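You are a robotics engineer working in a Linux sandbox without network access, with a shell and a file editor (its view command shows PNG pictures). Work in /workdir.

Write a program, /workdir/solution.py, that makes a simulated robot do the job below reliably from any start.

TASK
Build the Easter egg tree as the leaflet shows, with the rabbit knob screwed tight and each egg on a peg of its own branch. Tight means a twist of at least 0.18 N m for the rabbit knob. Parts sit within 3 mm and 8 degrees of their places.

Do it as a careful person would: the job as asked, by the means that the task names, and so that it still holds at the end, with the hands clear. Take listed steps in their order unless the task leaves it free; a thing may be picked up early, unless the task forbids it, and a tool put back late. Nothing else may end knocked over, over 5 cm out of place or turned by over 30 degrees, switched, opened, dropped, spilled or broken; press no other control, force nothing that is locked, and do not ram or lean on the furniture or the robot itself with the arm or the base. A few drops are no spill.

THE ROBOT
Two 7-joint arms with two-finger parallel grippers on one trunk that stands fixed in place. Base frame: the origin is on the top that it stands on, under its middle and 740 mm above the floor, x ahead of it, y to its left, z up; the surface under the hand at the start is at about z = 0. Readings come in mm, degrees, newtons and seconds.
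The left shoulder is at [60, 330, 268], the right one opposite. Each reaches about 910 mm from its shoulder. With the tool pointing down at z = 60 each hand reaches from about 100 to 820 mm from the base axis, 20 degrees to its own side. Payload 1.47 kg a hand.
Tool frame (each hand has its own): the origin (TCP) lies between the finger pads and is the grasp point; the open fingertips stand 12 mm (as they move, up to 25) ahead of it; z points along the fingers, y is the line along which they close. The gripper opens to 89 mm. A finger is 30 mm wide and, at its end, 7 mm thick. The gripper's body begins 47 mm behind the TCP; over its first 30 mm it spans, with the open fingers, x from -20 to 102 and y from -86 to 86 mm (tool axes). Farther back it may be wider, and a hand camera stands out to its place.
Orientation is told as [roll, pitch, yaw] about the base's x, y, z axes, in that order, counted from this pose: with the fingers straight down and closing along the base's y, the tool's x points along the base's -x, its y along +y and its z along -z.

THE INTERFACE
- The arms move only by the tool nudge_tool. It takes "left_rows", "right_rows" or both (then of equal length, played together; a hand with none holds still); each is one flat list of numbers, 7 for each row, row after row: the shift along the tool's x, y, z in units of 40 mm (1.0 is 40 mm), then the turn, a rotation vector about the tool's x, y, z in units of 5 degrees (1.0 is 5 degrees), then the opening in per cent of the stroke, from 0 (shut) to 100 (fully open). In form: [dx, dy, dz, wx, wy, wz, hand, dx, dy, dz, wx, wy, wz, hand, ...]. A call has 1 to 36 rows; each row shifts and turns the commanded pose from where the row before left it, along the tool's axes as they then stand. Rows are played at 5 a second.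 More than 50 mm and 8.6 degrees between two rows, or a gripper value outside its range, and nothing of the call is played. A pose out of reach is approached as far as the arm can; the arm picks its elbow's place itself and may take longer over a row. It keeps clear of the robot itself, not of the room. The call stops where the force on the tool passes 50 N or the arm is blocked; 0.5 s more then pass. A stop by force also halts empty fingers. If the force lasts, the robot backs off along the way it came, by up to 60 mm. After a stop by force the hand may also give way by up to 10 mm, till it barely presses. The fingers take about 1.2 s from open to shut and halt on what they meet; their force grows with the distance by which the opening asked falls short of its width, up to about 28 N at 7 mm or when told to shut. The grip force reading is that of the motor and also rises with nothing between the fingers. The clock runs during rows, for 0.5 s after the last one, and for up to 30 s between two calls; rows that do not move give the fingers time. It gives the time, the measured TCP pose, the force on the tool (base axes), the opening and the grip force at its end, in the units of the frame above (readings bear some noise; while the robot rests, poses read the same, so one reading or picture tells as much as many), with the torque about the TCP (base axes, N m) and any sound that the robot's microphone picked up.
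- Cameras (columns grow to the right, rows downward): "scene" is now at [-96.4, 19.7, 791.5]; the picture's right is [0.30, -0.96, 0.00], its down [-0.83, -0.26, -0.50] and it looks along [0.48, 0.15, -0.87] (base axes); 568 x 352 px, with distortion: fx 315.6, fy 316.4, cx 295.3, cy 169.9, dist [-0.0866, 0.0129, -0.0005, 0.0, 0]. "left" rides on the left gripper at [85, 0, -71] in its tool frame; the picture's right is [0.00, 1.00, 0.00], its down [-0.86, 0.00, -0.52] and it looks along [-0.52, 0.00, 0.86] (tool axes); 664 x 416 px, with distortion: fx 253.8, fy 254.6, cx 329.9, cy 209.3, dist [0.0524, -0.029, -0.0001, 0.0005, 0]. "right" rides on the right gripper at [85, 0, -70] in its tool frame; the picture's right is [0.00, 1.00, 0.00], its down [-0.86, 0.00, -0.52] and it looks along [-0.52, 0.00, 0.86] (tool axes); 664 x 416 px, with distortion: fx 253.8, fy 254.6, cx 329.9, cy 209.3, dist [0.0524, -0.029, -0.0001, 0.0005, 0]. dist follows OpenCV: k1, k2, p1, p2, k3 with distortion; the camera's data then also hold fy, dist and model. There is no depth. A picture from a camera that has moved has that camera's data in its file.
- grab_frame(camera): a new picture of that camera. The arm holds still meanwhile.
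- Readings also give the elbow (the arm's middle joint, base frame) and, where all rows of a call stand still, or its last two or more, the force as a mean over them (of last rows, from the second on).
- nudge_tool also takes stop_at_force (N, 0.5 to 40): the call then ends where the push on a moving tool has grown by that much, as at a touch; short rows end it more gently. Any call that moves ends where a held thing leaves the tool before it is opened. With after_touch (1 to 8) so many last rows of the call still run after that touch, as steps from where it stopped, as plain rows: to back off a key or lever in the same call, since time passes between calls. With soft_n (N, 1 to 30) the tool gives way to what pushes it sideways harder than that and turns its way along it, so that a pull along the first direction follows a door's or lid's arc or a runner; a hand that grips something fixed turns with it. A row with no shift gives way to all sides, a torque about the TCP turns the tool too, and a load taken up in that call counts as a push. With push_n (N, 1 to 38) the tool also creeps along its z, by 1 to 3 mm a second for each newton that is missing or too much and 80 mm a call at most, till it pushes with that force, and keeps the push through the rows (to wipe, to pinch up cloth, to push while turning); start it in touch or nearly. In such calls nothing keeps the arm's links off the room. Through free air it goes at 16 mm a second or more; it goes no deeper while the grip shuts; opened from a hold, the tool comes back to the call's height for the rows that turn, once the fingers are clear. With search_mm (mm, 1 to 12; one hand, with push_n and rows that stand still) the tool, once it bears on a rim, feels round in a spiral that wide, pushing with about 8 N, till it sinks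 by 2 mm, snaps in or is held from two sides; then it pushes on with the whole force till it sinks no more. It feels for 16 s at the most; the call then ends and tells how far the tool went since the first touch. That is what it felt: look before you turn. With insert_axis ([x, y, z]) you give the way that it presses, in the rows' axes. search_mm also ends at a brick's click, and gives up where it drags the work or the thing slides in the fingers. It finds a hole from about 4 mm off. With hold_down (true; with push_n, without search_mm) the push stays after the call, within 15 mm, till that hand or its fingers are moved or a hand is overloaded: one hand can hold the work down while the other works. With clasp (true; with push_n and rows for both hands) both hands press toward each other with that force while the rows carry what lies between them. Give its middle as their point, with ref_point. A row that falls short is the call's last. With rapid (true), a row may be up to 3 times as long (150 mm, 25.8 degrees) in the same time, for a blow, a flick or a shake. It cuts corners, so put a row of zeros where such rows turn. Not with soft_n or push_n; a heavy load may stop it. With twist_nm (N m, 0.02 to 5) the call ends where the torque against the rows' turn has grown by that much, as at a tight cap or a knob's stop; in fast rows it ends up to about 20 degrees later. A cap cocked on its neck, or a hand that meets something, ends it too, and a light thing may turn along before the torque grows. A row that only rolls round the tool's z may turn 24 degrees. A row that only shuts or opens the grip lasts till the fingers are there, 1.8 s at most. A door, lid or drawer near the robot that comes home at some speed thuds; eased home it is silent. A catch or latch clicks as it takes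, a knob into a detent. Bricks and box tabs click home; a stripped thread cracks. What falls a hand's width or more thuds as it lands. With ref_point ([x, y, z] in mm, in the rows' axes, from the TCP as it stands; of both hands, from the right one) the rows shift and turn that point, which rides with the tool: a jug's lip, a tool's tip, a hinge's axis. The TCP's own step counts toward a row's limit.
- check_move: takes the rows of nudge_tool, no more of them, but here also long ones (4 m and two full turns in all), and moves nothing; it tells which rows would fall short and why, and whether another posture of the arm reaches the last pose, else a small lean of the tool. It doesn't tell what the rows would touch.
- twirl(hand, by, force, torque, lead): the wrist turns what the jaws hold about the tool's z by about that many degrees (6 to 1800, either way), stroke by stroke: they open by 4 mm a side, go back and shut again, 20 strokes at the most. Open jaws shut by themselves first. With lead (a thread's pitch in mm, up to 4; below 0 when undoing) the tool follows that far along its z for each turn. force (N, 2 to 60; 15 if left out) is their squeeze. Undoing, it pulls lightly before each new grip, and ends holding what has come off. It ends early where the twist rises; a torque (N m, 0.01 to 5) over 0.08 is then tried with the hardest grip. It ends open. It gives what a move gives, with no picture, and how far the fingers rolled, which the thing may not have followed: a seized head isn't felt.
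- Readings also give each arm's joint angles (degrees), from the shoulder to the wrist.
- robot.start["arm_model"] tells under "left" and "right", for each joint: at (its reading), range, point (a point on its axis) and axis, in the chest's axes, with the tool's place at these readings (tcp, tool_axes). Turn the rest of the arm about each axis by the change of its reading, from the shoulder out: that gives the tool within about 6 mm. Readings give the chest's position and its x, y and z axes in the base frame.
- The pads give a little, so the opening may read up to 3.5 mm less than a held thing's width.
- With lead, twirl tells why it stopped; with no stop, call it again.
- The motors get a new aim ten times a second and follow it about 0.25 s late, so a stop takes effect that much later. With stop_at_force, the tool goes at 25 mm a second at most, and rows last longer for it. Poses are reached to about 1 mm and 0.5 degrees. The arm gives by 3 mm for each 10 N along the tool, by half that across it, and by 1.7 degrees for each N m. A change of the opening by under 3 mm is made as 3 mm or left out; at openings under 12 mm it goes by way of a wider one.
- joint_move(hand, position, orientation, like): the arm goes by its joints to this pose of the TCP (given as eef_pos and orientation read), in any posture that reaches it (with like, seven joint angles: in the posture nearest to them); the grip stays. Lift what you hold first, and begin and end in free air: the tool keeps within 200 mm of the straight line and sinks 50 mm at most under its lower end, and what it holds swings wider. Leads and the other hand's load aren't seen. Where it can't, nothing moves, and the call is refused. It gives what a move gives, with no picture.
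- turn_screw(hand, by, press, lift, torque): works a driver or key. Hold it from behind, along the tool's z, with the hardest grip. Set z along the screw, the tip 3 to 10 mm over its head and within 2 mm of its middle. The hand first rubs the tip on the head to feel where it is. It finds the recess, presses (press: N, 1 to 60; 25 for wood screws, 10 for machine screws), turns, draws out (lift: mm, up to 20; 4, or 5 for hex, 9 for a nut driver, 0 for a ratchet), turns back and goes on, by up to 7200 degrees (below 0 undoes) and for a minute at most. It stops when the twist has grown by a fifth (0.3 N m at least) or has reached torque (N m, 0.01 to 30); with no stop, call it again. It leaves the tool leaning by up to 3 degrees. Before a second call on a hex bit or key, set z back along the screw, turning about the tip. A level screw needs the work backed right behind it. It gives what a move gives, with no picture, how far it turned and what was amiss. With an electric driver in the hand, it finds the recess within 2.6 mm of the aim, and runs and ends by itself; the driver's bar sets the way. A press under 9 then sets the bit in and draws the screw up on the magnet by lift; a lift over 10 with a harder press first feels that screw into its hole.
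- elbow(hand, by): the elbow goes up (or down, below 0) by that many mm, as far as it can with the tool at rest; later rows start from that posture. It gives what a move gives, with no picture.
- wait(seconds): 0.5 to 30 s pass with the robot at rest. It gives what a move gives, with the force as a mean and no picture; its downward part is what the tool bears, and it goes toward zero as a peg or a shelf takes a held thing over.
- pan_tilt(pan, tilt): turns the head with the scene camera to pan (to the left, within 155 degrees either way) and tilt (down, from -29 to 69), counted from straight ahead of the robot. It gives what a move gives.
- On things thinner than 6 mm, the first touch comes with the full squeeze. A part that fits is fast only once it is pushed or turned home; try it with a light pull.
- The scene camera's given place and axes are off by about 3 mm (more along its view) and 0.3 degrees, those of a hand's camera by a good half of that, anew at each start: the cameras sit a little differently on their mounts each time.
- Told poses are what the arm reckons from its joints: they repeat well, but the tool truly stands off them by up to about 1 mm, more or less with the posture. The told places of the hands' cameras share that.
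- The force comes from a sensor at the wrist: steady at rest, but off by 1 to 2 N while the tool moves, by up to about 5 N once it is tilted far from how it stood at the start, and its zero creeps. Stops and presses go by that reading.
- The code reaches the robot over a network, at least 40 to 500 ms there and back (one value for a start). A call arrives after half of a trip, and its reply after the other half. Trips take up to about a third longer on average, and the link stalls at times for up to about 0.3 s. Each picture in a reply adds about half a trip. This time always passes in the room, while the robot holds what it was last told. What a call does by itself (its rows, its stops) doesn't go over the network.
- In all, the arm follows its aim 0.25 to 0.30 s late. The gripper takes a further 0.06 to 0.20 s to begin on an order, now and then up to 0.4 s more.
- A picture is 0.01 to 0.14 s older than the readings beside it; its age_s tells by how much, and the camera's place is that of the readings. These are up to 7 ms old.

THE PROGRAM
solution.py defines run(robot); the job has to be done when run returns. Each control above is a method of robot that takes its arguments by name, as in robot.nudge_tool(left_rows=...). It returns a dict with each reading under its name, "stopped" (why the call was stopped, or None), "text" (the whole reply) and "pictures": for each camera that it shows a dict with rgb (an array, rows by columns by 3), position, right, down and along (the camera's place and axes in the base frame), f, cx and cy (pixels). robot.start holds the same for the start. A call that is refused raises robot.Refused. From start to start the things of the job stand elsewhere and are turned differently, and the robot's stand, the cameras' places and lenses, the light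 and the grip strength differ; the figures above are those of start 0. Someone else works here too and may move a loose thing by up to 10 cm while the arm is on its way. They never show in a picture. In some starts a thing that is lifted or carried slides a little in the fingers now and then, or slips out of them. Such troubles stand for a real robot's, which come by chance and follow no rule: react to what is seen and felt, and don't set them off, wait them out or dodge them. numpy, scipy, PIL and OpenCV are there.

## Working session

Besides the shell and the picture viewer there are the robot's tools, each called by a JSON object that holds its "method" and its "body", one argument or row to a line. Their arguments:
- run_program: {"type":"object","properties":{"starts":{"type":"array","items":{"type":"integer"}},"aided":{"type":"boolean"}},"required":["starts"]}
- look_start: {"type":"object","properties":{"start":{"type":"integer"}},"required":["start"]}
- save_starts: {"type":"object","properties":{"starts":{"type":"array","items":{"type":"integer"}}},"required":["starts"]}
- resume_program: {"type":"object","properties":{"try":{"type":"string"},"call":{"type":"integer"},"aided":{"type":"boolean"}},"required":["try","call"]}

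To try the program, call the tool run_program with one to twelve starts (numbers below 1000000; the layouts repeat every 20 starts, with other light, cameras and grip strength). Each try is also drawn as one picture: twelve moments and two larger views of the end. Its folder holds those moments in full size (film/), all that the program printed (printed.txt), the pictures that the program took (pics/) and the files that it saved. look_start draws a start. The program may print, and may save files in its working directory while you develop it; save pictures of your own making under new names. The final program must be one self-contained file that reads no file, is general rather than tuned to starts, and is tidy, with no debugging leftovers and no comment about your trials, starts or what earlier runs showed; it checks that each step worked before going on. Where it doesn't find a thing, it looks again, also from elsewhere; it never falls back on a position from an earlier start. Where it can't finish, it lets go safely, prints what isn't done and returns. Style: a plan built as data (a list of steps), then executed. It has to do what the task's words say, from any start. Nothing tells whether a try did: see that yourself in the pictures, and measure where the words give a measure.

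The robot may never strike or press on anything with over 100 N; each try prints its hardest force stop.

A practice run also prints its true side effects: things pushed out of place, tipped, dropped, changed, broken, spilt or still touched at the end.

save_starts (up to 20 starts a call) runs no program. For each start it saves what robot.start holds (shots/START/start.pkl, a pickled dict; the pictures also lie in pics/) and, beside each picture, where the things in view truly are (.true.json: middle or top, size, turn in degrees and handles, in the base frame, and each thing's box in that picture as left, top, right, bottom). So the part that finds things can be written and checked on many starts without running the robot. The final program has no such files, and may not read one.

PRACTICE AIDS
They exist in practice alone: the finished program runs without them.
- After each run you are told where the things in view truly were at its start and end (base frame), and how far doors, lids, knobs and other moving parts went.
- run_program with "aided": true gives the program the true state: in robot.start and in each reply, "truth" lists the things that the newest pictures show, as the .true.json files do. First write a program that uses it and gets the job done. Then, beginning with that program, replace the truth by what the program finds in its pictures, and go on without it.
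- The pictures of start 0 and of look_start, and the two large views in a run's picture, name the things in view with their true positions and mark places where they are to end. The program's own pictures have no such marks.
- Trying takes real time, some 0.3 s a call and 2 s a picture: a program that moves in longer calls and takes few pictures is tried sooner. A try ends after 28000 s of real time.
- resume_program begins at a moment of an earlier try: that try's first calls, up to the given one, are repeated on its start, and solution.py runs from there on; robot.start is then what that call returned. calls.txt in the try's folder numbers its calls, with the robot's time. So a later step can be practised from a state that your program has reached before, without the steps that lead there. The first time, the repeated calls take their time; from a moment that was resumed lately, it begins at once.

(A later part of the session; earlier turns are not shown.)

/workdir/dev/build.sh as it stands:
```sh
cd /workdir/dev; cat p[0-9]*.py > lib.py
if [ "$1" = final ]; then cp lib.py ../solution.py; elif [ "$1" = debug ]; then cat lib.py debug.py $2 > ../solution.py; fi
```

{"method": "run_program", "body": {
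  "starts": [169,159,160,161,162,164,165,166,167,176,178,183]
}}

```text
start 169: the program ran to its end; ended at 1176 s after 444 calls; force stops 0; side effects: none; picture: runs/044_start169/film.png
truly, at the start (base frame, mm): egg tree foot middle [350.0, -34.0, 105.0], turned -89.0 degrees; longest branch middle [316.0, 200.0, 13.0], turned 5.0 degrees; wooden bead middle [228.0, -279.0, 17.0], turned 27.0 degrees; pink peg egg middle [499.0, -315.0, 25.0], turned 131.0 degrees; pink peg egg middle [335.0, -215.0, 25.0], turned 126.0 degrees; long branch middle [475.0, 408.0, 13.0], turned -35.0 degrees; wooden bead middle [432.0, -247.0, 17.0], turned -162.0 degrees; blue peg egg middle [150.0, -71.0, 25.0], turned 46.0 degrees; blue peg egg middle [261.0, -175.0, 25.0], turned 94.0 degrees; short branch middle [166.0, 49.0, 13.0], turned 28.0 degrees; wooden bead middle [462.0, -415.0, 17.0], turned 102.0 degrees; yellow peg egg middle [232.0, -86.0, 25.0], turned 54.0 degrees; yellow peg egg middle [382.0, -432.0, 25.0], turned 71.0 degrees; shortest branch middle [429.0, 270.0, 13.0], turned 176.0 degrees; purple peg egg middle [159.0, -333.0, 25.0], turned -158.0 degrees; purple peg egg middle [360.0, -338.0, 25.0], turned 77.0 degrees
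truly, at the end (base frame, mm): egg tree foot middle [350.0, -35.0, 105.0], turned -89.0 degrees; longest branch middle [350.0, -35.0, 52.0], turned 91.0 degrees; wooden bead middle [350.0, -35.0, 167.0], turned 42.0 degrees; pink peg egg middle [352.0, -150.0, 79.0], turned 163.0 degrees; pink peg egg middle [347.0, 80.0, 79.0], turned 179.0 degrees; long branch middle [350.0, -35.0, 100.0], turned -179.0 degrees; blue peg egg middle [444.0, -35.0, 127.0], turned 76.0 degrees; blue peg egg middle [256.0, -36.0, 127.0], turned 94.0 degrees; short branch middle [350.0, -35.0, 148.0], turned 89.0 degrees; wooden bead middle [350.0, -36.0, 71.0], turned 147.0 degrees; yellow peg egg middle [349.0, -105.0, 175.0], turned 70.0 degrees; yellow peg egg middle [351.0, 35.0, 175.0], turned 147.0 degrees; shortest branch middle [350.0, -35.0, 196.0], turned 179.0 degrees; purple peg egg middle [399.0, -35.0, 223.0], turned -132.0 degrees; purple peg egg middle [299.0, -33.0, 223.0], turned 123.0 degrees; rabbit knob middle [350.0, -35.0, 227.0], turned -149.0 degrees
Setback in step 'put on long branch': the long branch slipped out of the left hand
Setback in step 'put on long branch': the long branch slipped out of the left hand
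Setback in step 'put on long branch': the long branch slipped out of the left hand
Setback in step 'put on short branch': the short branch slipped out of the right hand
Setback in step 'screw on rabbit knob': the fingers did not close on the rabbit knob
30 steps done; t=1176 cpu=66

start 159: the program ran to its end; ended at 1068 s after 375 calls; force stops 0; side effects: none; picture: runs/044_start159/film.png
truly, at the start (base frame, mm): egg tree foot middle [379.0, 60.0, 105.0], turned -90.0 degrees; longest branch middle [414.0, 521.0, 13.0], turned 1.0 degrees; wooden bead middle [493.0, -188.0, 17.0], turned 135.0 degrees; pink peg egg middle [216.0, -228.0, 25.0], turned 21.0 degrees; pink peg egg middle [306.0, -236.0, 25.0], turned -39.0 degrees; long branch middle [388.0, 427.0, 13.0], turned -161.0 degrees; wooden bead middle [208.0, 163.0, 17.0], turned -126.0 degrees; blue peg egg middle [210.0, -129.0, 25.0], turned 138.0 degrees; blue peg egg middle [672.0, -202.0, 25.0], turned 13.0 degrees; short branch middle [382.0, 214.0, 13.0], turned -162.0 degrees; wooden bead middle [339.0, -318.0, 17.0], turned -73.0 degrees; yellow peg egg middle [488.0, 111.0, 25.0], turned -36.0 degrees; yellow peg egg middle [455.0, -289.0, 25.0], turned 59.0 degrees; shortest branch middle [315.0, 303.0, 13.0], turned 162.0 degrees; purple peg egg middle [299.0, -99.0, 25.0], turned -1.0 degrees; purple peg egg middle [603.0, -244.0, 25.0], turned -2.0 degrees
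truly, at the end (base frame, mm): egg tree foot middle [378.0, 60.0, 105.0], turned -92.0 degrees; longest branch middle [378.0, 60.0, 52.0], turned -93.0 degrees; wooden bead middle [378.0, 60.0, 119.0], turned -169.0 degrees; pink peg egg middle [373.0, -54.0, 79.0], turned -41.0 degrees; pink peg egg middle [384.0, 175.0, 79.0], turned 5.0 degrees; long branch middle [378.0, 60.0, 100.0], turned 177.0 degrees; wooden bead middle [378.0, 60.0, 71.0], turned -114.0 degrees; blue peg egg middle [283.0, 65.0, 127.0], turned 149.0 degrees; blue peg egg middle [472.0, 55.0, 127.0], turned 162.0 degrees; short branch middle [378.0, 60.0, 148.0], turned -94.0 degrees; wooden bead middle [377.0, 60.0, 167.0], turned -33.0 degrees; yellow peg egg middle [373.0, -10.0, 175.0], turned -146.0 degrees; yellow peg egg middle [382.0, 130.0, 175.0], turned 117.0 degrees; shortest branch middle [378.0, 60.0, 196.0], turned 175.0 degrees; purple peg egg middle [328.0, 64.0, 222.0], turned 10.0 degrees; purple peg egg middle [428.0, 57.0, 222.0], turned 39.0 degrees
Setback in step 'put on blue egg': the blue egg is not where it was seen
22 steps done; t=1067 cpu=41

start 160: the program ran to its end; ended at 943 s after 363 calls; force stops 0; side effects: none; picture: runs/044_start160/film.png
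truly, at the start (base frame, mm): egg tree foot middle [415.0, 142.0, 105.0], turned -96.0 degrees; longest branch middle [383.0, 414.0, 13.0], turned 7.0 degrees; wooden bead middle [345.0, 2.0, 17.0], turned 91.0 degrees; pink peg egg middle [402.0, -136.0, 25.0], turned -86.0 degrees; pink peg egg middle [503.0, -200.0, 25.0], turned -98.0 degrees; long branch middle [350.0, 651.0, 13.0], turned -160.0 degrees; wooden bead middle [243.0, -37.0, 17.0], turned 82.0 degrees; blue peg egg middle [295.0, -263.0, 25.0], turned 132.0 degrees; blue peg egg middle [137.0, -42.0, 25.0], turned -175.0 degrees; short branch middle [284.0, 345.0, 13.0], turned -4.0 degrees; wooden bead middle [202.0, 217.0, 17.0], turned 77.0 degrees; yellow peg egg middle [319.0, -158.0, 25.0], turned 175.0 degrees; yellow peg egg middle [482.0, -69.0, 25.0], turned 48.0 degrees; shortest branch middle [394.0, 540.0, 13.0], turned 177.0 degrees; purple peg egg middle [246.0, -133.0, 25.0], turned -177.0 degrees; purple peg egg middle [469.0, -305.0, 25.0], turned 152.0 degrees
truly, at the end (base frame, mm): egg tree foot middle [416.0, 144.0, 105.0], turned -96.0 degrees; longest branch middle [415.0, 144.0, 52.0], turned -96.0 degrees; wooden bead middle [415.0, 144.0, 119.0], turned 100.0 degrees; pink peg egg middle [429.0, 258.0, 79.0], turned -36.0 degrees; pink peg egg middle [402.0, 29.0, 79.0], turned -73.0 degrees; long branch middle [415.0, 144.0, 100.0], turned 173.0 degrees; wooden bead middle [416.0, 144.0, 167.0], turned 119.0 degrees; blue peg egg middle [322.0, 155.0, 127.0], turned 172.0 degrees; blue peg egg middle [508.0, 133.0, 127.0], turned -123.0 degrees; short branch middle [415.0, 144.0, 148.0], turned -98.0 degrees; wooden bead middle [416.0, 145.0, 71.0], turned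 41.0 degrees; yellow peg egg middle [407.0, 75.0, 175.0], turned -163.0 degrees; yellow peg egg middle [425.0, 213.0, 175.0], turned 68.0 degrees; shortest branch middle [416.0, 144.0, 196.0], turned 171.0 degrees; purple peg egg middle [367.0, 152.0, 222.0], turned -139.0 degrees; purple peg egg middle [465.0, 136.0, 222.0], turned -163.0 degrees
Setback in step 'put on blue egg': the blue egg lies otherwise than it seemed
22 steps done; t=943 cpu=41

start 161: the program ran to its end; ended at 1076 s after 392 calls; force stops 0; side effects: none; picture: runs/044_start161/film.png
truly, at the start (base frame, mm): egg tree foot middle [399.0, -111.0, 105.0], turned 12.0 degrees; longest branch middle [401.0, 122.0, 13.0], turned -4.0 degrees; wooden bead middle [384.0, -339.0, 17.0], turned -132.0 degrees; pink peg egg middle [411.0, -430.0, 25.0], turned -127.0 degrees; pink peg egg middle [405.0, -527.0, 25.0], turned -154.0 degrees; long branch middle [252.0, 326.0, 13.0], turned -82.0 degrees; wooden bead middle [226.0, -419.0, 17.0], turned -95.0 degrees; blue peg egg middle [237.0, -578.0, 25.0], turned 40.0 degrees; blue peg egg middle [494.0, -235.0, 25.0], turned 113.0 degrees; short branch middle [410.0, 40.0, 13.0], turned -179.0 degrees; wooden bead middle [209.0, -86.0, 17.0], turned -98.0 degrees; yellow peg egg middle [240.0, -179.0, 25.0], turned -53.0 degrees; yellow peg egg middle [623.0, -438.0, 25.0], turned 75.0 degrees; shortest branch middle [413.0, 215.0, 13.0], turned -4.0 degrees; purple peg egg middle [487.0, -322.0, 25.0], turned 176.0 degrees; purple peg egg middle [295.0, -480.0, 25.0], turned 5.0 degrees
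truly, at the end (base frame, mm): egg tree foot middle [399.0, -110.0, 105.0], turned 12.0 degrees; longest branch middle [398.0, -110.0, 52.0], turned 12.0 degrees; wooden bead middle [399.0, -110.0, 119.0], turned -101.0 degrees; pink peg egg middle [512.0, -87.0, 79.0], turned -70.0 degrees; pink peg egg middle [285.0, -132.0, 79.0], turned -84.0 degrees; long branch middle [399.0, -110.0, 100.0], turned -79.0 degrees; wooden bead middle [399.0, -109.0, 167.0], turned -40.0 degrees; blue peg egg middle [381.0, -18.0, 127.0], turned 170.0 degrees; blue peg egg middle [417.0, -202.0, 127.0], turned 170.0 degrees; short branch middle [399.0, -110.0, 148.0], turned -170.0 degrees; wooden bead middle [399.0, -109.0, 71.0], turned -131.0 degrees; yellow peg egg middle [467.0, -98.0, 175.0], turned 33.0 degrees; yellow peg egg middle [330.0, -123.0, 175.0], turned 146.0 degrees; shortest branch middle [399.0, -110.0, 196.0], turned -81.0 degrees; purple peg egg middle [390.0, -60.0, 222.0], turned -139.0 degrees; purple peg egg middle [406.0, -159.0, 222.0], turned 61.0 degrees

20 steps done; t=1076 cpu=40

start 162: the program ran to its end; ended at 656 s after 263 calls; force stops 0; side effects: none; picture: runs/044_start162/film.png
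truly, at the start (base frame, mm): egg tree foot middle [329.0, 10.0, 105.0], turned -90.0 degrees; longest branch middle [280.0, 266.0, 13.0], turned -2.0 degrees; wooden bead middle [186.0, 76.0, 17.0], turned -134.0 degrees; pink peg egg middle [410.0, -136.0, 25.0], turned 0.0 degrees; pink peg egg middle [329.0, -325.0, 25.0], turned 124.0 degrees; long branch middle [436.0, 422.0, 13.0], turned -4.0 degrees; wooden bead middle [121.0, -211.0, 17.0], turned 147.0 degrees; blue peg egg middle [445.0, -309.0, 25.0], turned -88.0 degrees; blue peg egg middle [181.0, -316.0, 25.0], turned -95.0 degrees; short branch middle [312.0, 163.0, 13.0], turned 9.0 degrees; wooden bead middle [266.0, -393.0, 17.0], turned 71.0 degrees; yellow peg egg middle [521.0, -259.0, 25.0], turned -37.0 degrees; yellow peg egg middle [220.0, -39.0, 25.0], turned 15.0 degrees; shortest branch middle [212.0, 419.0, 13.0], turned 95.0 degrees; purple peg egg middle [606.0, -315.0, 25.0], turned -154.0 degrees; purple peg egg middle [129.0, -93.0, 25.0], turned -162.0 degrees
truly, at the end (base frame, mm): egg tree foot middle [330.0, 10.0, 105.0], turned -90.0 degrees; longest branch middle [330.0, 10.0, 53.0], turned 90.0 degrees; pink peg egg middle [410.0, -136.0, 25.0], turned 0.0 degrees; pink peg egg middle [329.0, -325.0, 25.0], turned 124.0 degrees; long branch middle [330.0, 10.0, 101.0], turned 0.0 degrees; blue peg egg middle [445.0, -309.0, 25.0], turned -88.0 degrees; blue peg egg middle [181.0, -316.0, 25.0], turned -95.0 degrees; short branch middle [330.0, 10.0, 148.0], turned -90.0 degrees; wooden bead middle [330.0, 10.0, 167.0], turned 167.0 degrees; yellow peg egg middle [521.0, -259.0, 25.0], turned -37.0 degrees; yellow peg egg middle [220.0, -39.0, 25.0], turned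 15.0 degrees; shortest branch middle [330.0, 9.0, 196.0], turned 0.0 degrees; purple peg egg middle [606.0, -315.0, 25.0], turned -154.0 degrees; purple peg egg middle [129.0, -93.0, 25.0], turned -162.0 degrees; rabbit knob middle [473.0, 58.0, 19.0], turned 97.0 degrees
Setback in step 'make room': the rabbit knob slipped out of the left hand
Setback in step 'put on bead': the bead is not where it was seen
Setback in step 'screw on rabbit knob': the rabbit knob is not where it was seen
Setback in step 'make room': the rabbit knob slipped out of the left hand
Setback in step 'screw on rabbit knob': no hand can take the rabbit knob to its place
Setback in step 'screw on rabbit knob': no hand can take the rabbit knob to its place
Setback in step 'screw on rabbit knob': no hand can take the rabbit knob to its place
Setback in step 'screw on rabbit knob': the rabbit knob is not where it was seen
Setback in step 'screw on rabbit knob': no hand can take the rabbit knob to its place
Setback in step 'screw on rabbit knob': no hand can take the rabbit knob to its place
Setback in step 'screw on rabbit knob': no hand can take the rabbit knob to its place
Setback in step 'screw on rabbit knob': the rabbit knob is not where it was seen
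Setback in step 'screw on rabbit knob': no hand can take the rabbit knob to its place
Setback in step 'screw on rabbit knob': no hand can take the rabbit knob to its place
Setback in step 'screw on rabbit knob': no hand can take the rabbit knob to its place
Setback in step 'screw on rabbit knob': no hand can take the rabbit knob to its place
Not done: screw on rabbit knob; put on pink egg; put on pink egg; put on blue egg; put on blue egg; put on yellow egg; put on yellow egg; put on purple egg; put on purple egg; inspect
38 steps done; t=656 cpu=104

start 164: the program ran to its end; ended at 1042 s after 378 calls; force stops 0; side effects: none; picture: runs/044_start164/film.png
truly, at the start (base frame, mm): egg tree foot middle [412.0, 98.0, 105.0], turned 42.0 degrees; longest branch middle [341.0, 311.0, 13.0], turned 0.0 degrees; wooden bead middle [411.0, -280.0, 17.0], turned -178.0 degrees; pink peg egg middle [211.0, -161.0, 25.0], turned -177.0 degrees; pink peg egg middle [563.0, -215.0, 25.0], turned 130.0 degrees; long branch middle [474.0, 457.0, 13.0], turned 11.0 degrees; wooden bead middle [478.0, -202.0, 17.0], turned 81.0 degrees; blue peg egg middle [465.0, -360.0, 25.0], turned -24.0 degrees; blue peg egg middle [437.0, -110.0, 25.0], turned -120.0 degrees; short branch middle [356.0, 249.0, 13.0], turned -1.0 degrees; wooden bead middle [514.0, -302.0, 17.0], turned -3.0 degrees; yellow peg egg middle [256.0, 134.0, 25.0], turned 111.0 degrees; yellow peg egg middle [256.0, -243.0, 25.0], turned -61.0 degrees; shortest branch middle [363.0, 376.0, 13.0], turned -3.0 degrees; purple peg egg middle [337.0, -84.0, 25.0], turned -125.0 degrees; purple peg egg middle [336.0, -294.0, 25.0], turned -44.0 degrees
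truly, at the end (base frame, mm): egg tree foot middle [412.0, 98.0, 105.0], turned 42.0 degrees; longest branch middle [412.0, 98.0, 52.0], turned -139.0 degrees; wooden bead middle [412.0, 98.0, 119.0], turned -142.0 degrees; pink peg egg middle [498.0, 174.0, 79.0], turned -123.0 degrees; pink peg egg middle [326.0, 21.0, 79.0], turned 41.0 degrees; long branch middle [412.0, 98.0, 100.0], turned -49.0 degrees; wooden bead middle [412.0, 98.0, 71.0], turned 99.0 degrees; blue peg egg middle [475.0, 27.0, 127.0], turned 16.0 degrees; blue peg egg middle [350.0, 169.0, 127.0], turned -94.0 degrees; short branch middle [412.0, 98.0, 148.0], turned 40.0 degrees; wooden bead middle [412.0, 99.0, 167.0], turned 40.0 degrees; yellow peg egg middle [465.0, 143.0, 175.0], turned 117.0 degrees; yellow peg egg middle [359.0, 53.0, 175.0], turned -36.0 degrees; shortest branch middle [412.0, 98.0, 196.0], turned -50.0 degrees; purple peg egg middle [379.0, 136.0, 222.0], turned -99.0 degrees; purple peg egg middle [444.0, 60.0, 222.0], turned -19.0 degrees
Setback in step 'put on longest branch': the longest branch slipped out of the left hand
22 steps done; t=1041 cpu=40

start 165: the program ran to its end; ended at 1008 s after 359 calls; force stops 0; side effects: none; picture: runs/044_start165/film.png
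truly, at the start (base frame, mm): egg tree foot middle [391.0, 117.0, 105.0], turned -71.0 degrees; longest branch middle [389.0, 262.0, 13.0], turned 0.0 degrees; wooden bead middle [309.0, -382.0, 17.0], turned -91.0 degrees; pink peg egg middle [368.0, -209.0, 25.0], turned 2.0 degrees; pink peg egg middle [303.0, -133.0, 25.0], turned 24.0 degrees; long branch middle [372.0, 437.0, 13.0], turned -162.0 degrees; wooden bead middle [279.0, -58.0, 17.0], turned -95.0 degrees; blue peg egg middle [364.0, -275.0, 25.0], turned 115.0 degrees; blue peg egg middle [166.0, -216.0, 25.0], turned -112.0 degrees; short branch middle [241.0, 68.0, 13.0], turned -102.0 degrees; wooden bead middle [355.0, -40.0, 17.0], turned 18.0 degrees; yellow peg egg middle [381.0, -476.0, 25.0], turned 142.0 degrees; yellow peg egg middle [273.0, -199.0, 25.0], turned 94.0 degrees; shortest branch middle [434.0, 318.0, 13.0], turned -168.0 degrees; purple peg egg middle [579.0, -351.0, 25.0], turned -123.0 degrees; purple peg egg middle [445.0, -299.0, 25.0], turned -10.0 degrees
truly, at the end (base frame, mm): egg tree foot middle [389.0, 118.0, 105.0], turned -72.0 degrees; longest branch middle [389.0, 117.0, 52.0], turned -72.0 degrees; wooden bead middle [389.0, 117.0, 167.0], turned -27.0 degrees; pink peg egg middle [424.0, 8.0, 79.0], turned 21.0 degrees; pink peg egg middle [354.0, 227.0, 79.0], turned 72.0 degrees; long branch middle [390.0, 118.0, 100.0], turned -162.0 degrees; wooden bead middle [390.0, 117.0, 119.0], turned -63.0 degrees; blue peg egg middle [300.0, 89.0, 127.0], turned 136.0 degrees; blue peg egg middle [479.0, 147.0, 127.0], turned -65.0 degrees; short branch middle [390.0, 118.0, 148.0], turned -72.0 degrees; wooden bead middle [389.0, 118.0, 71.0], turned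 81.0 degrees; yellow peg egg middle [411.0, 51.0, 175.0], turned -141.0 degrees; yellow peg egg middle [368.0, 184.0, 175.0], turned 127.0 degrees; shortest branch middle [389.0, 118.0, 196.0], turned -164.0 degrees; purple peg egg middle [437.0, 132.0, 223.0], turned -77.0 degrees; purple peg egg middle [340.0, 104.0, 223.0], turned 38.0 degrees
Setback in step 'screw on rabbit knob': no rabbit knob is in sight
22 steps done; t=1008 cpu=36

start 166: the program ran to its end; ended at 967 s after 368 calls; force stops 0; side effects: none; picture: runs/044_start166/film.png
truly, at the start (base frame, mm): egg tree foot middle [374.0, 71.0, 105.0], turned -81.0 degrees; longest branch middle [394.0, 310.0, 13.0], turned -1.0 degrees; wooden bead middle [236.0, 66.0, 17.0], turned 51.0 degrees; pink peg egg middle [356.0, -156.0, 25.0], turned 85.0 degrees; pink peg egg middle [455.0, -331.0, 25.0], turned -23.0 degrees; long branch middle [410.0, 483.0, 13.0], turned 170.0 degrees; wooden bead middle [316.0, -244.0, 17.0], turned -176.0 degrees; blue peg egg middle [482.0, -193.0, 25.0], turned -82.0 degrees; blue peg egg middle [560.0, -253.0, 25.0], turned 24.0 degrees; short branch middle [162.0, 182.0, 13.0], turned 144.0 degrees; wooden bead middle [488.0, -24.0, 17.0], turned -98.0 degrees; yellow peg egg middle [417.0, -249.0, 25.0], turned -131.0 degrees; yellow peg egg middle [464.0, -93.0, 25.0], turned 46.0 degrees; shortest branch middle [372.0, 388.0, 13.0], turned -173.0 degrees; purple peg egg middle [205.0, -206.0, 25.0], turned -69.0 degrees; purple peg egg middle [559.0, -319.0, 25.0], turned 108.0 degrees
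truly, at the end (base frame, mm): egg tree foot middle [375.0, 72.0, 105.0], turned -82.0 degrees; longest branch middle [375.0, 71.0, 52.0], turned -82.0 degrees; wooden bead middle [375.0, 72.0, 71.0], turned 59.0 degrees; pink peg egg middle [358.0, 185.0, 79.0], turned 123.0 degrees; pink peg egg middle [391.0, -42.0, 79.0], turned 16.0 degrees; long branch middle [374.0, 71.0, 100.0], turned -172.0 degrees; wooden bead middle [374.0, 72.0, 167.0], turned -153.0 degrees; blue peg egg middle [281.0, 59.0, 127.0], turned -26.0 degrees; blue peg egg middle [467.0, 84.0, 127.0], turned 63.0 degrees; short branch middle [375.0, 71.0, 148.0], turned 97.0 degrees; wooden bead middle [375.0, 71.0, 119.0], turned -110.0 degrees; yellow peg egg middle [384.0, 2.0, 175.0], turned -128.0 degrees; yellow peg egg middle [366.0, 141.0, 175.0], turned 54.0 degrees; shortest branch middle [375.0, 72.0, 196.0], turned -174.0 degrees; purple peg egg middle [325.0, 66.0, 222.0], turned -29.0 degrees; purple peg egg middle [425.0, 77.0, 222.0], turned 142.0 degrees

20 steps done; t=967 cpu=35

start 167: the program ran to its end; ended at 985 s after 370 calls; force stops 0; side effects: none; picture: runs/044_start167/film.png
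truly, at the start (base frame, mm): egg tree foot middle [375.0, 107.0, 105.0], turned -81.0 degrees; longest branch middle [315.0, 308.0, 13.0], turned 1.0 degrees; wooden bead middle [506.0, -349.0, 17.0], turned -174.0 degrees; pink peg egg middle [233.0, -39.0, 25.0], turned 172.0 degrees; pink peg egg middle [292.0, -78.0, 25.0], turned -102.0 degrees; long branch middle [547.0, 393.0, 13.0], turned 172.0 degrees; wooden bead middle [500.0, 139.0, 17.0], turned 169.0 degrees; blue peg egg middle [610.0, -354.0, 25.0], turned -2.0 degrees; blue peg egg middle [220.0, -179.0, 25.0], turned -61.0 degrees; short branch middle [412.0, 252.0, 13.0], turned -1.0 degrees; wooden bead middle [380.0, -79.0, 17.0], turned -123.0 degrees; yellow peg egg middle [384.0, -242.0, 25.0], turned 105.0 degrees; yellow peg egg middle [385.0, -176.0, 25.0], turned 7.0 degrees; shortest branch middle [498.0, 487.0, 13.0], turned -9.0 degrees; purple peg egg middle [620.0, -202.0, 25.0], turned 154.0 degrees; purple peg egg middle [222.0, -309.0, 25.0], turned 44.0 degrees
truly, at the end (base frame, mm): egg tree foot middle [374.0, 108.0, 105.0], turned -82.0 degrees; longest branch middle [374.0, 108.0, 52.0], turned -82.0 degrees; wooden bead middle [374.0, 108.0, 167.0], turned -123.0 degrees; pink peg egg middle [359.0, 223.0, 79.0], turned -133.0 degrees; pink peg egg middle [390.0, -6.0, 79.0], turned -95.0 degrees; long branch middle [374.0, 108.0, 100.0], turned -173.0 degrees; wooden bead middle [374.0, 108.0, 71.0], turned -139.0 degrees; blue peg egg middle [281.0, 96.0, 127.0], turned 66.0 degrees; blue peg egg middle [468.0, 120.0, 127.0], turned -10.0 degrees; short branch middle [375.0, 109.0, 148.0], turned -83.0 degrees; wooden bead middle [374.0, 108.0, 119.0], turned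 -116.0 degrees; yellow peg egg middle [383.0, 39.0, 175.0], turned 127.0 degrees; yellow peg egg middle [366.0, 178.0, 175.0], turned 29.0 degrees; shortest branch middle [374.0, 108.0, 196.0], turned 6.0 degrees; purple peg egg middle [324.0, 103.0, 222.0], turned -124.0 degrees; purple peg egg middle [424.0, 113.0, 222.0], turned 79.0 degrees
Setback in step 'make room': there is no clear way for the left hand
21 steps done; t=984 cpu=36

start 176: the program ran to its end; ended at 1064 s after 405 calls; force stops 0; side effects: none; picture: runs/044_start176/film.png
truly, at the start (base frame, mm): egg tree foot middle [383.0, -145.0, 105.0], turned -92.0 degrees; longest branch middle [298.0, 144.0, 13.0], turned 0.0 degrees; wooden bead middle [341.0, -286.0, 17.0], turned -174.0 degrees; pink peg egg middle [230.0, -177.0, 25.0], turned 115.0 degrees; pink peg egg middle [256.0, -350.0, 25.0], turned 28.0 degrees; long branch middle [551.0, 261.0, 13.0], turned 15.0 degrees; wooden bead middle [200.0, -462.0, 17.0], turned -134.0 degrees; blue peg egg middle [331.0, -468.0, 25.0], turned -53.0 degrees; blue peg egg middle [403.0, -396.0, 25.0], turned 72.0 degrees; short branch middle [380.0, 70.0, 13.0], turned 9.0 degrees; wooden bead middle [493.0, -360.0, 17.0], turned 119.0 degrees; yellow peg egg middle [468.0, -293.0, 25.0], turned 55.0 degrees; yellow peg egg middle [467.0, -581.0, 25.0], turned 42.0 degrees; shortest branch middle [430.0, -2.0, 13.0], turned -13.0 degrees; purple peg egg middle [392.0, -551.0, 25.0], turned 46.0 degrees; purple peg egg middle [588.0, -529.0, 25.0], turned 29.0 degrees
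truly, at the end (base frame, mm): egg tree foot middle [380.0, -144.0, 105.0], turned -93.0 degrees; longest branch middle [380.0, -144.0, 52.0], turned -93.0 degrees; wooden bead middle [381.0, -144.0, 167.0], turned -135.0 degrees; pink peg egg middle [373.0, -259.0, 79.0], turned 130.0 degrees; pink peg egg middle [386.0, -29.0, 79.0], turned 56.0 degrees; long branch middle [380.0, -144.0, 100.0], turned -3.0 degrees; wooden bead middle [379.0, -144.0, 119.0], turned -63.0 degrees; blue peg egg middle [473.0, -150.0, 127.0], turned -12.0 degrees; blue peg egg middle [285.0, -139.0, 127.0], turned 160.0 degrees; short branch middle [380.0, -145.0, 148.0], turned -94.0 degrees; wooden bead middle [379.0, -144.0, 71.0], turned 161.0 degrees; yellow peg egg middle [385.0, -75.0, 175.0], turned 98.0 degrees; yellow peg egg middle [375.0, -214.0, 175.0], turned 98.0 degrees; shortest branch middle [380.0, -144.0, 196.0], turned -4.0 degrees; purple peg egg middle [431.0, -148.0, 223.0], turned 112.0 degrees; purple peg egg middle [330.0, -141.0, 223.0], turned 88.0 degrees
Setback in step 'put on purple egg': the fingers did not close on the purple egg
22 steps done; t=1064 cpu=35

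start 178: the program ran to its end; ended at 1061 s after 393 calls; force stops 0; side effects: none; picture: runs/044_start178/film.png
truly, at the start (base frame, mm): egg tree foot middle [408.0, -123.0, 105.0], turned -89.0 degrees; longest branch middle [318.0, 100.0, 13.0], turned -178.0 degrees; wooden bead middle [298.0, -182.0, 17.0], turned 116.0 degrees; pink peg egg middle [338.0, -441.0, 25.0], turned -171.0 degrees; pink peg egg middle [453.0, -535.0, 25.0], turned -77.0 degrees; long branch middle [378.0, 201.0, 13.0], turned -20.0 degrees; wooden bead middle [414.0, -618.0, 17.0], turned 176.0 degrees; blue peg egg middle [217.0, -370.0, 25.0], turned 33.0 degrees; blue peg egg middle [360.0, -275.0, 25.0], turned -76.0 degrees; short branch middle [359.0, 35.0, 13.0], turned -8.0 degrees; wooden bead middle [254.0, -114.0, 17.0], turned -119.0 degrees; yellow peg egg middle [278.0, -280.0, 25.0], turned 118.0 degrees; yellow peg egg middle [343.0, -358.0, 25.0], turned 179.0 degrees; shortest branch middle [432.0, 314.0, 13.0], turned 170.0 degrees; purple peg egg middle [179.0, -196.0, 25.0], turned -92.0 degrees; purple peg egg middle [261.0, -543.0, 25.0], turned -67.0 degrees
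truly, at the end (base frame, mm): egg tree foot middle [406.0, -124.0, 105.0], turned -90.0 degrees; longest branch middle [406.0, -124.0, 52.0], turned 90.0 degrees; wooden bead middle [406.0, -123.0, 167.0], turned 146.0 degrees; pink peg egg middle [406.0, -9.0, 79.0], turned -83.0 degrees; pink peg egg middle [407.0, -239.0, 79.0], turned -32.0 degrees; long branch middle [406.0, -124.0, 100.0], turned 0.0 degrees; wooden bead middle [405.0, -124.0, 119.0], turned -109.0 degrees; blue peg egg middle [500.0, -124.0, 127.0], turned 33.0 degrees; blue peg egg middle [312.0, -124.0, 127.0], turned -76.0 degrees; short branch middle [406.0, -124.0, 148.0], turned -90.0 degrees; wooden bead middle [406.0, -124.0, 71.0], turned -142.0 degrees; yellow peg egg middle [406.0, -54.0, 175.0], turned 134.0 degrees; yellow peg egg middle [406.0, -195.0, 175.0], turned -151.0 degrees; shortest branch middle [406.0, -124.0, 196.0], turned 179.0 degrees; purple peg egg middle [357.0, -123.0, 223.0], turned -61.0 degrees; purple peg egg middle [456.0, -125.0, 223.0], turned 8.0 degrees
Setback in step 'put on long branch': the fingers did not close on the long branch
Setback in step 'screw on rabbit knob': the rabbit knob is not where it was seen
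24 steps done; t=1061 cpu=44

start 183: the program ran to its end; ended at 917 s after 350 calls; force stops 0; side effects: none; picture: runs/044_start183/film.png
truly, at the start (base frame, mm): egg tree foot middle [282.0, 106.0, 105.0], turned 94.0 degrees; longest branch middle [389.0, 312.0, 13.0], turned 0.0 degrees; wooden bead middle [315.0, -87.0, 17.0], turned -93.0 degrees; pink peg egg middle [220.0, -151.0, 25.0], turned -4.0 degrees; pink peg egg middle [434.0, -119.0, 25.0], turned -157.0 degrees; long branch middle [415.0, 502.0, 13.0], turned 161.0 degrees; wooden bead middle [448.0, -318.0, 17.0], turned 115.0 degrees; blue peg egg middle [115.0, -184.0, 25.0], turned 121.0 degrees; blue peg egg middle [414.0, 125.0, 25.0], turned 175.0 degrees; short branch middle [393.0, 253.0, 13.0], turned -8.0 degrees; wooden bead middle [359.0, -371.0, 17.0], turned 47.0 degrees; yellow peg egg middle [370.0, -273.0, 25.0], turned 175.0 degrees; yellow peg egg middle [493.0, -56.0, 25.0], turned 88.0 degrees; shortest branch middle [279.0, 387.0, 13.0], turned -23.0 degrees; purple peg egg middle [414.0, 37.0, 25.0], turned 126.0 degrees; purple peg egg middle [121.0, -101.0, 25.0], turned -152.0 degrees
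truly, at the end (base frame, mm): egg tree foot middle [284.0, 105.0, 105.0], turned 88.0 degrees; longest branch middle [284.0, 105.0, 52.0], turned -92.0 degrees; wooden bead middle [284.0, 105.0, 71.0], turned -94.0 degrees; pink peg egg middle [280.0, -10.0, 79.0], turned -4.0 degrees; pink peg egg middle [287.0, 221.0, 79.0], turned -109.0 degrees; long branch middle [284.0, 105.0, 100.0], turned 177.0 degrees; wooden bead middle [284.0, 105.0, 119.0], turned 177.0 degrees; blue peg egg middle [377.0, 101.0, 127.0], turned 117.0 degrees; blue peg egg middle [190.0, 111.0, 127.0], turned -63.0 degrees; short branch middle [284.0, 105.0, 148.0], turned -93.0 degrees; wooden bead middle [284.0, 105.0, 167.0], turned 118.0 degrees; yellow peg egg middle [280.0, 35.0, 175.0], turned -173.0 degrees; yellow peg egg middle [288.0, 174.0, 174.0], turned 103.0 degrees; shortest branch middle [284.0, 105.0, 196.0], turned -4.0 degrees; purple peg egg middle [235.0, 108.0, 222.0], turned 124.0 degrees; purple peg egg middle [334.0, 101.0, 222.0], turned -111.0 degrees

20 steps done; t=917 cpu=30
```

```bash
cd /workdir/dev; sh build.sh final
```

```text
(no output)
```

```bash
cd /workdir/runs/044_start162; grep -n "PICK\|Setback\|STATE.*recover\|knob" log.txt | grep -v "^.*seen" | cut -c1-220 | head -80; grep "seen.*knob" log.txt | sed 's/.*\(rabbit knob [^;]*\).*/\1/' | tr '\n' ';'; ls state*; cat /workdir/dev/t_st.py; cat /workdir/dev/why.py | head -40
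```

```text
18: PICK #7 t=18 rabbit knob [429.  74.  16.] left c=5.9 off=19 lean=90 roll=-97>-90 J3=0 aside=60 to [505. 327.  35.]
37:Setback in step 'make room': the rabbit knob slipped out of the left hand
38: STATE 16 recover
52: PICK #21 t=49 longest branch [279. 265.   7.] right c=7.1 off=76 lean=-0 roll=-66>33 J3=-0 aside=135 to [328.  86.  67.]
90: PICK #39 t=98 bead [187.  77.  17.] right c=5.0 off=11 lean=41 roll=-12>23 J3=-0 aside=60 to [331.  21.  87.]
136: PICK #61 t=154 long branch [437. 423.   7.] left c=7.2 off=76 lean=-0 roll=-14>42 J3=0 aside=60 to [406.  11. 115.]
176: PICK #80 t=201 bead [ 123. -214.   17.] left c=5.3 off=11 lean=41 roll=82>49 J3=-0 aside=60 to [342.  10. 135.]
213: PICK #97 t=240 short branch [313. 162.   7.] right c=5.7 off=42 lean=-0 roll=122>36 J3=-0 aside=60 to [331.  53. 163.]
252: PICK #115 t=283 bead [ 264. -394.   17.] right c=4.7 off=11 lean=41 roll=31>37 J3=-0 aside=60 to [330.  22. 183.]
263: STATE 120 recover
278: PICK #125 t=302 bead [ 177. -380.   17.] right c=6.4 off=11 lean=41 roll=-20>8 J3=-0 aside=60 to [335.  21. 183.]
314: PICK #141 t=340 shortest branch [214. 419.   7.] right c=12.2 off=-15 lean=-40 roll=16>8 J3=-0 aside=135 to [252. 275.  31.]
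342: PICK #156 t=407 shortest branch [255. 290.   8.] right c=4.7 off=0 lean=-0 roll=7>-51 J3=-0 aside=135 to [331.  11. 211.]
388: PICK #178 t=460 rabbit knob [ 391. -556.   16.] right c=7.5 off=-18 lean=-55 roll=129>106 J3=-0 aside=60 to [ 300. -477.   30.]
401: STATE 185 recover
403: C #186 rabbit knob none colour 0.00 contrast 0.00 share 0.00 dz 0.0
417: PICK #192 t=499 rabbit knob [448.  99.  16.] left c=3.2 off=18 lean=80 roll=-126>-131 J3=-0 aside=60 to [383. 217.  34.]
436:Setback in step 'make room': the rabbit knob slipped out of the left hand
437: STATE 201 recover
462:Setback in step 'screw on rabbit knob': no hand can take the rabbit knob to its place
463: STATE 214 recover
476:Setback in step 'screw on rabbit knob': no hand can take the rabbit knob to its place
477: STATE 219 recover
487:Setback in step 'screw on rabbit knob': no hand can take the rabbit knob to its place
488: STATE 222 recover
497: PICK #224 t=569 rabbit knob [394. 545.  14.] left c=3.1 off=0 lean=-0 roll=42>49 J3=-0 aside=60 to [332.  10. 228.]
506: STATE 228 recover
508: C #229 rabbit knob none colour 0.00 contrast 0.00 share 0.00 dz 0.0
521:Setback in step 'screw on rabbit knob': no hand can take the rabbit knob to its place
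522: STATE 233 recover
531:Setback in step 'screw on rabbit knob': no hand can take the rabbit knob to its place
532: STATE 235 recover
541:Setback in step 'screw on rabbit knob': no hand can take the rabbit knob to its place
542: STATE 237 recover
551: PICK #239 t=599 rabbit knob [393. 545.  16.] left c=6.8 off=-18 lean=-55 roll=57>97 J3=39 aside=60 to [385. 373.  30.]
560: STATE 243 recover
562: C #244 rabbit knob none colour 1.00 contrast 0.00 share 0.71 dz 0.0
586:Setback in step 'screw on rabbit knob': no hand can take the rabbit knob to its place
587: STATE 256 recover
597:Setback in step 'screw on rabbit knob': no hand can take the rabbit knob to its place
598: STATE 259 recover
607:Setback in step 'screw on rabbit knob': no hand can take the rabbit knob to its place
608: STATE 261 recover
617:Setback in step 'screw on rabbit knob': no hand can take the rabbit knob to its place
618:Not done: screw on rabbit knob; put on pink egg; put on pink egg; put on blue egg; put on blue egg; put on yellow egg; put on yellow egg; put on purple egg; put on purple egg; inspect
rabbit knob 428.1 69.0 lying;rabbit knob 428.5 73.8 lying;rabbit knob 428.5 73.8 lying;rabbit knob 428.5 73.8 lying;rabbit knob 428.5 73.8 lying;rabbit knob 429.5 73.6 lying;rabbit knob 389.1 -556.3 lying;rabbit knob 390.8 -555.9 lying;rabbit knob 447.6 98.8 lying;rabbit knob 440.2 96.8 lying;rabbit knob 462.7 61.4 lying;rabbit knob 459.7 55.4 lying;rabbit knob 464.2 49.6 lying;rabbit knob 468.0 54.6 lying;rabbit knob 468.0 54.6 lying;rabbit knob 393.8 545.3;rabbit knob 468.0 54.6 lying;rabbit knob 393.4 544.8 lying;rabbit knob 463.1 58.1 lying;rabbit knob 459.1 53.5 lying;rabbit knob 459.1 53.5 lying;rabbit knob 459.1 53.5 lying;rabbit knob 459.1 53.5 lying;state007.pkl
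state016.pkl
state021.pkl
state039.pkl
state061.pkl
state080.pkl
state097.pkl
state115.pkl
state120.pkl
state125.pkl
state141.pkl
state178.pkl
state185.pkl
state192.pkl
state201.pkl
state211.pkl
state214.pkl
state217.pkl
state219.pkl
state222.pkl
state224.pkl
state228.pkl
state233.pkl
state235.pkl
state237.pkl
state239.pkl
state243.pkl
state253.pkl
state256.pkl
state259.pkl
state261.pkl
state263.pkl
import pickle, sys, time
from lib import *
import lib
class Fake:
    class Refused(Exception): pass
def state(folder,n):
    class U(pickle.Unpickler):
        def persistent_load(s,k): return Fake()
        def find_class(s,m,name): return getattr(lib,name) if name in ("Builder","Hand","Chain","Table","Planner","Thing","Shape","Piece","View","Move","Step","Place","Grasp","Obstacles") else super().find_class(m,name)
    b,name=U(open(f"/workdir/runs/{folder}/state{n:03d}.pkl","rb")).load()
    for t in [*b.table.things(), *(h.load for h in b.hands if h.load)]: t.shape = SHAPES[t.kind]
    return b
np.set_printoptions(suppress=True,precision=1,linewidth=200)
"""python3 why.py folder state [place index]: why planning for the next step fails"""
from t_st import *
from t_plan import desc
np.set_printoptions(suppress=True,precision=0,linewidth=200)
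b=state(sys.argv[1],int(sys.argv[2]))
print('leaflet',b.table.leaflet,'foot',b.table.foot.pose[:3,3],round(heading(b.table.foot.pose[:3,0])))
print([(t.kind,*t.middle[:2].round().astype(int).tolist(),round(heading(t.pose[:3,0])),t.upright,round(t.distance)) for t in b.table.loose]);print('ghosts',[(t.kind,t.middle) for t in b.table.ghosts])
_r=Planner.route;_a=Planner.approaches;_p=Planner.paths
def paths(self,hand,start,goal,boxes,ob,least=False):
    n=0
    for p in _p(self,hand,start,goal,boxes,ob,least): n+=1;yield p
    if not n: print('   nopath',hand.side[0],hand.chain.polar(start),hand.chain.polar(goal),[round(float(self.way_out(T,boxes,ob)[1])) for T in (start,goal)])
def route(hand,joints,paths,ob):
    why=[]
    for path in paths:
        ps=hand.chain.follow(joints,path)
        if ps is not None and ob.arm_gap(hand.chain,ps).min()>0: return path,ps[-1]
        why.append('F' if ps is None else 'A%.0f'%ob.arm_gap(hand.chain,ps).min())
    if why: print('   noroute',hand.side[0],hand.chain.polar(path[0]),hand.chain.polar(path[-1]),*why)
def appr(self,thing,poses,hold,rise=None):
    r=_a(self,thing,poses,hold,rise)
    if len(poses): print(' A','place' if rise else 'pick',apply(poses[0],(0,0,0)),round(lean_of(hold)),round(hold[0,3]),{h.side[0]:[(round(float(a.cost),1),round(a.roll)) for a in v[:4]] for h,v in r.items()})
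    return r
Planner.route,Planner.approaches,Planner.paths=staticmethod(route),appr,paths
place=b.open_places()[0]
for t in b.table.loose:
    if t.kind==place.kind:
        m=b.planner.best_move(t,fitting_grasps(t.kind),[b.table.target(place)],tip_height(place)+HOVER);print('BEST',m and desc(m))
        if not m and len(sys.argv)>3:
            m=b.planner.shift_move(t,b.table.target(place),tip_height(place)+HOVER);print('SHIFT',m and desc(m))
```

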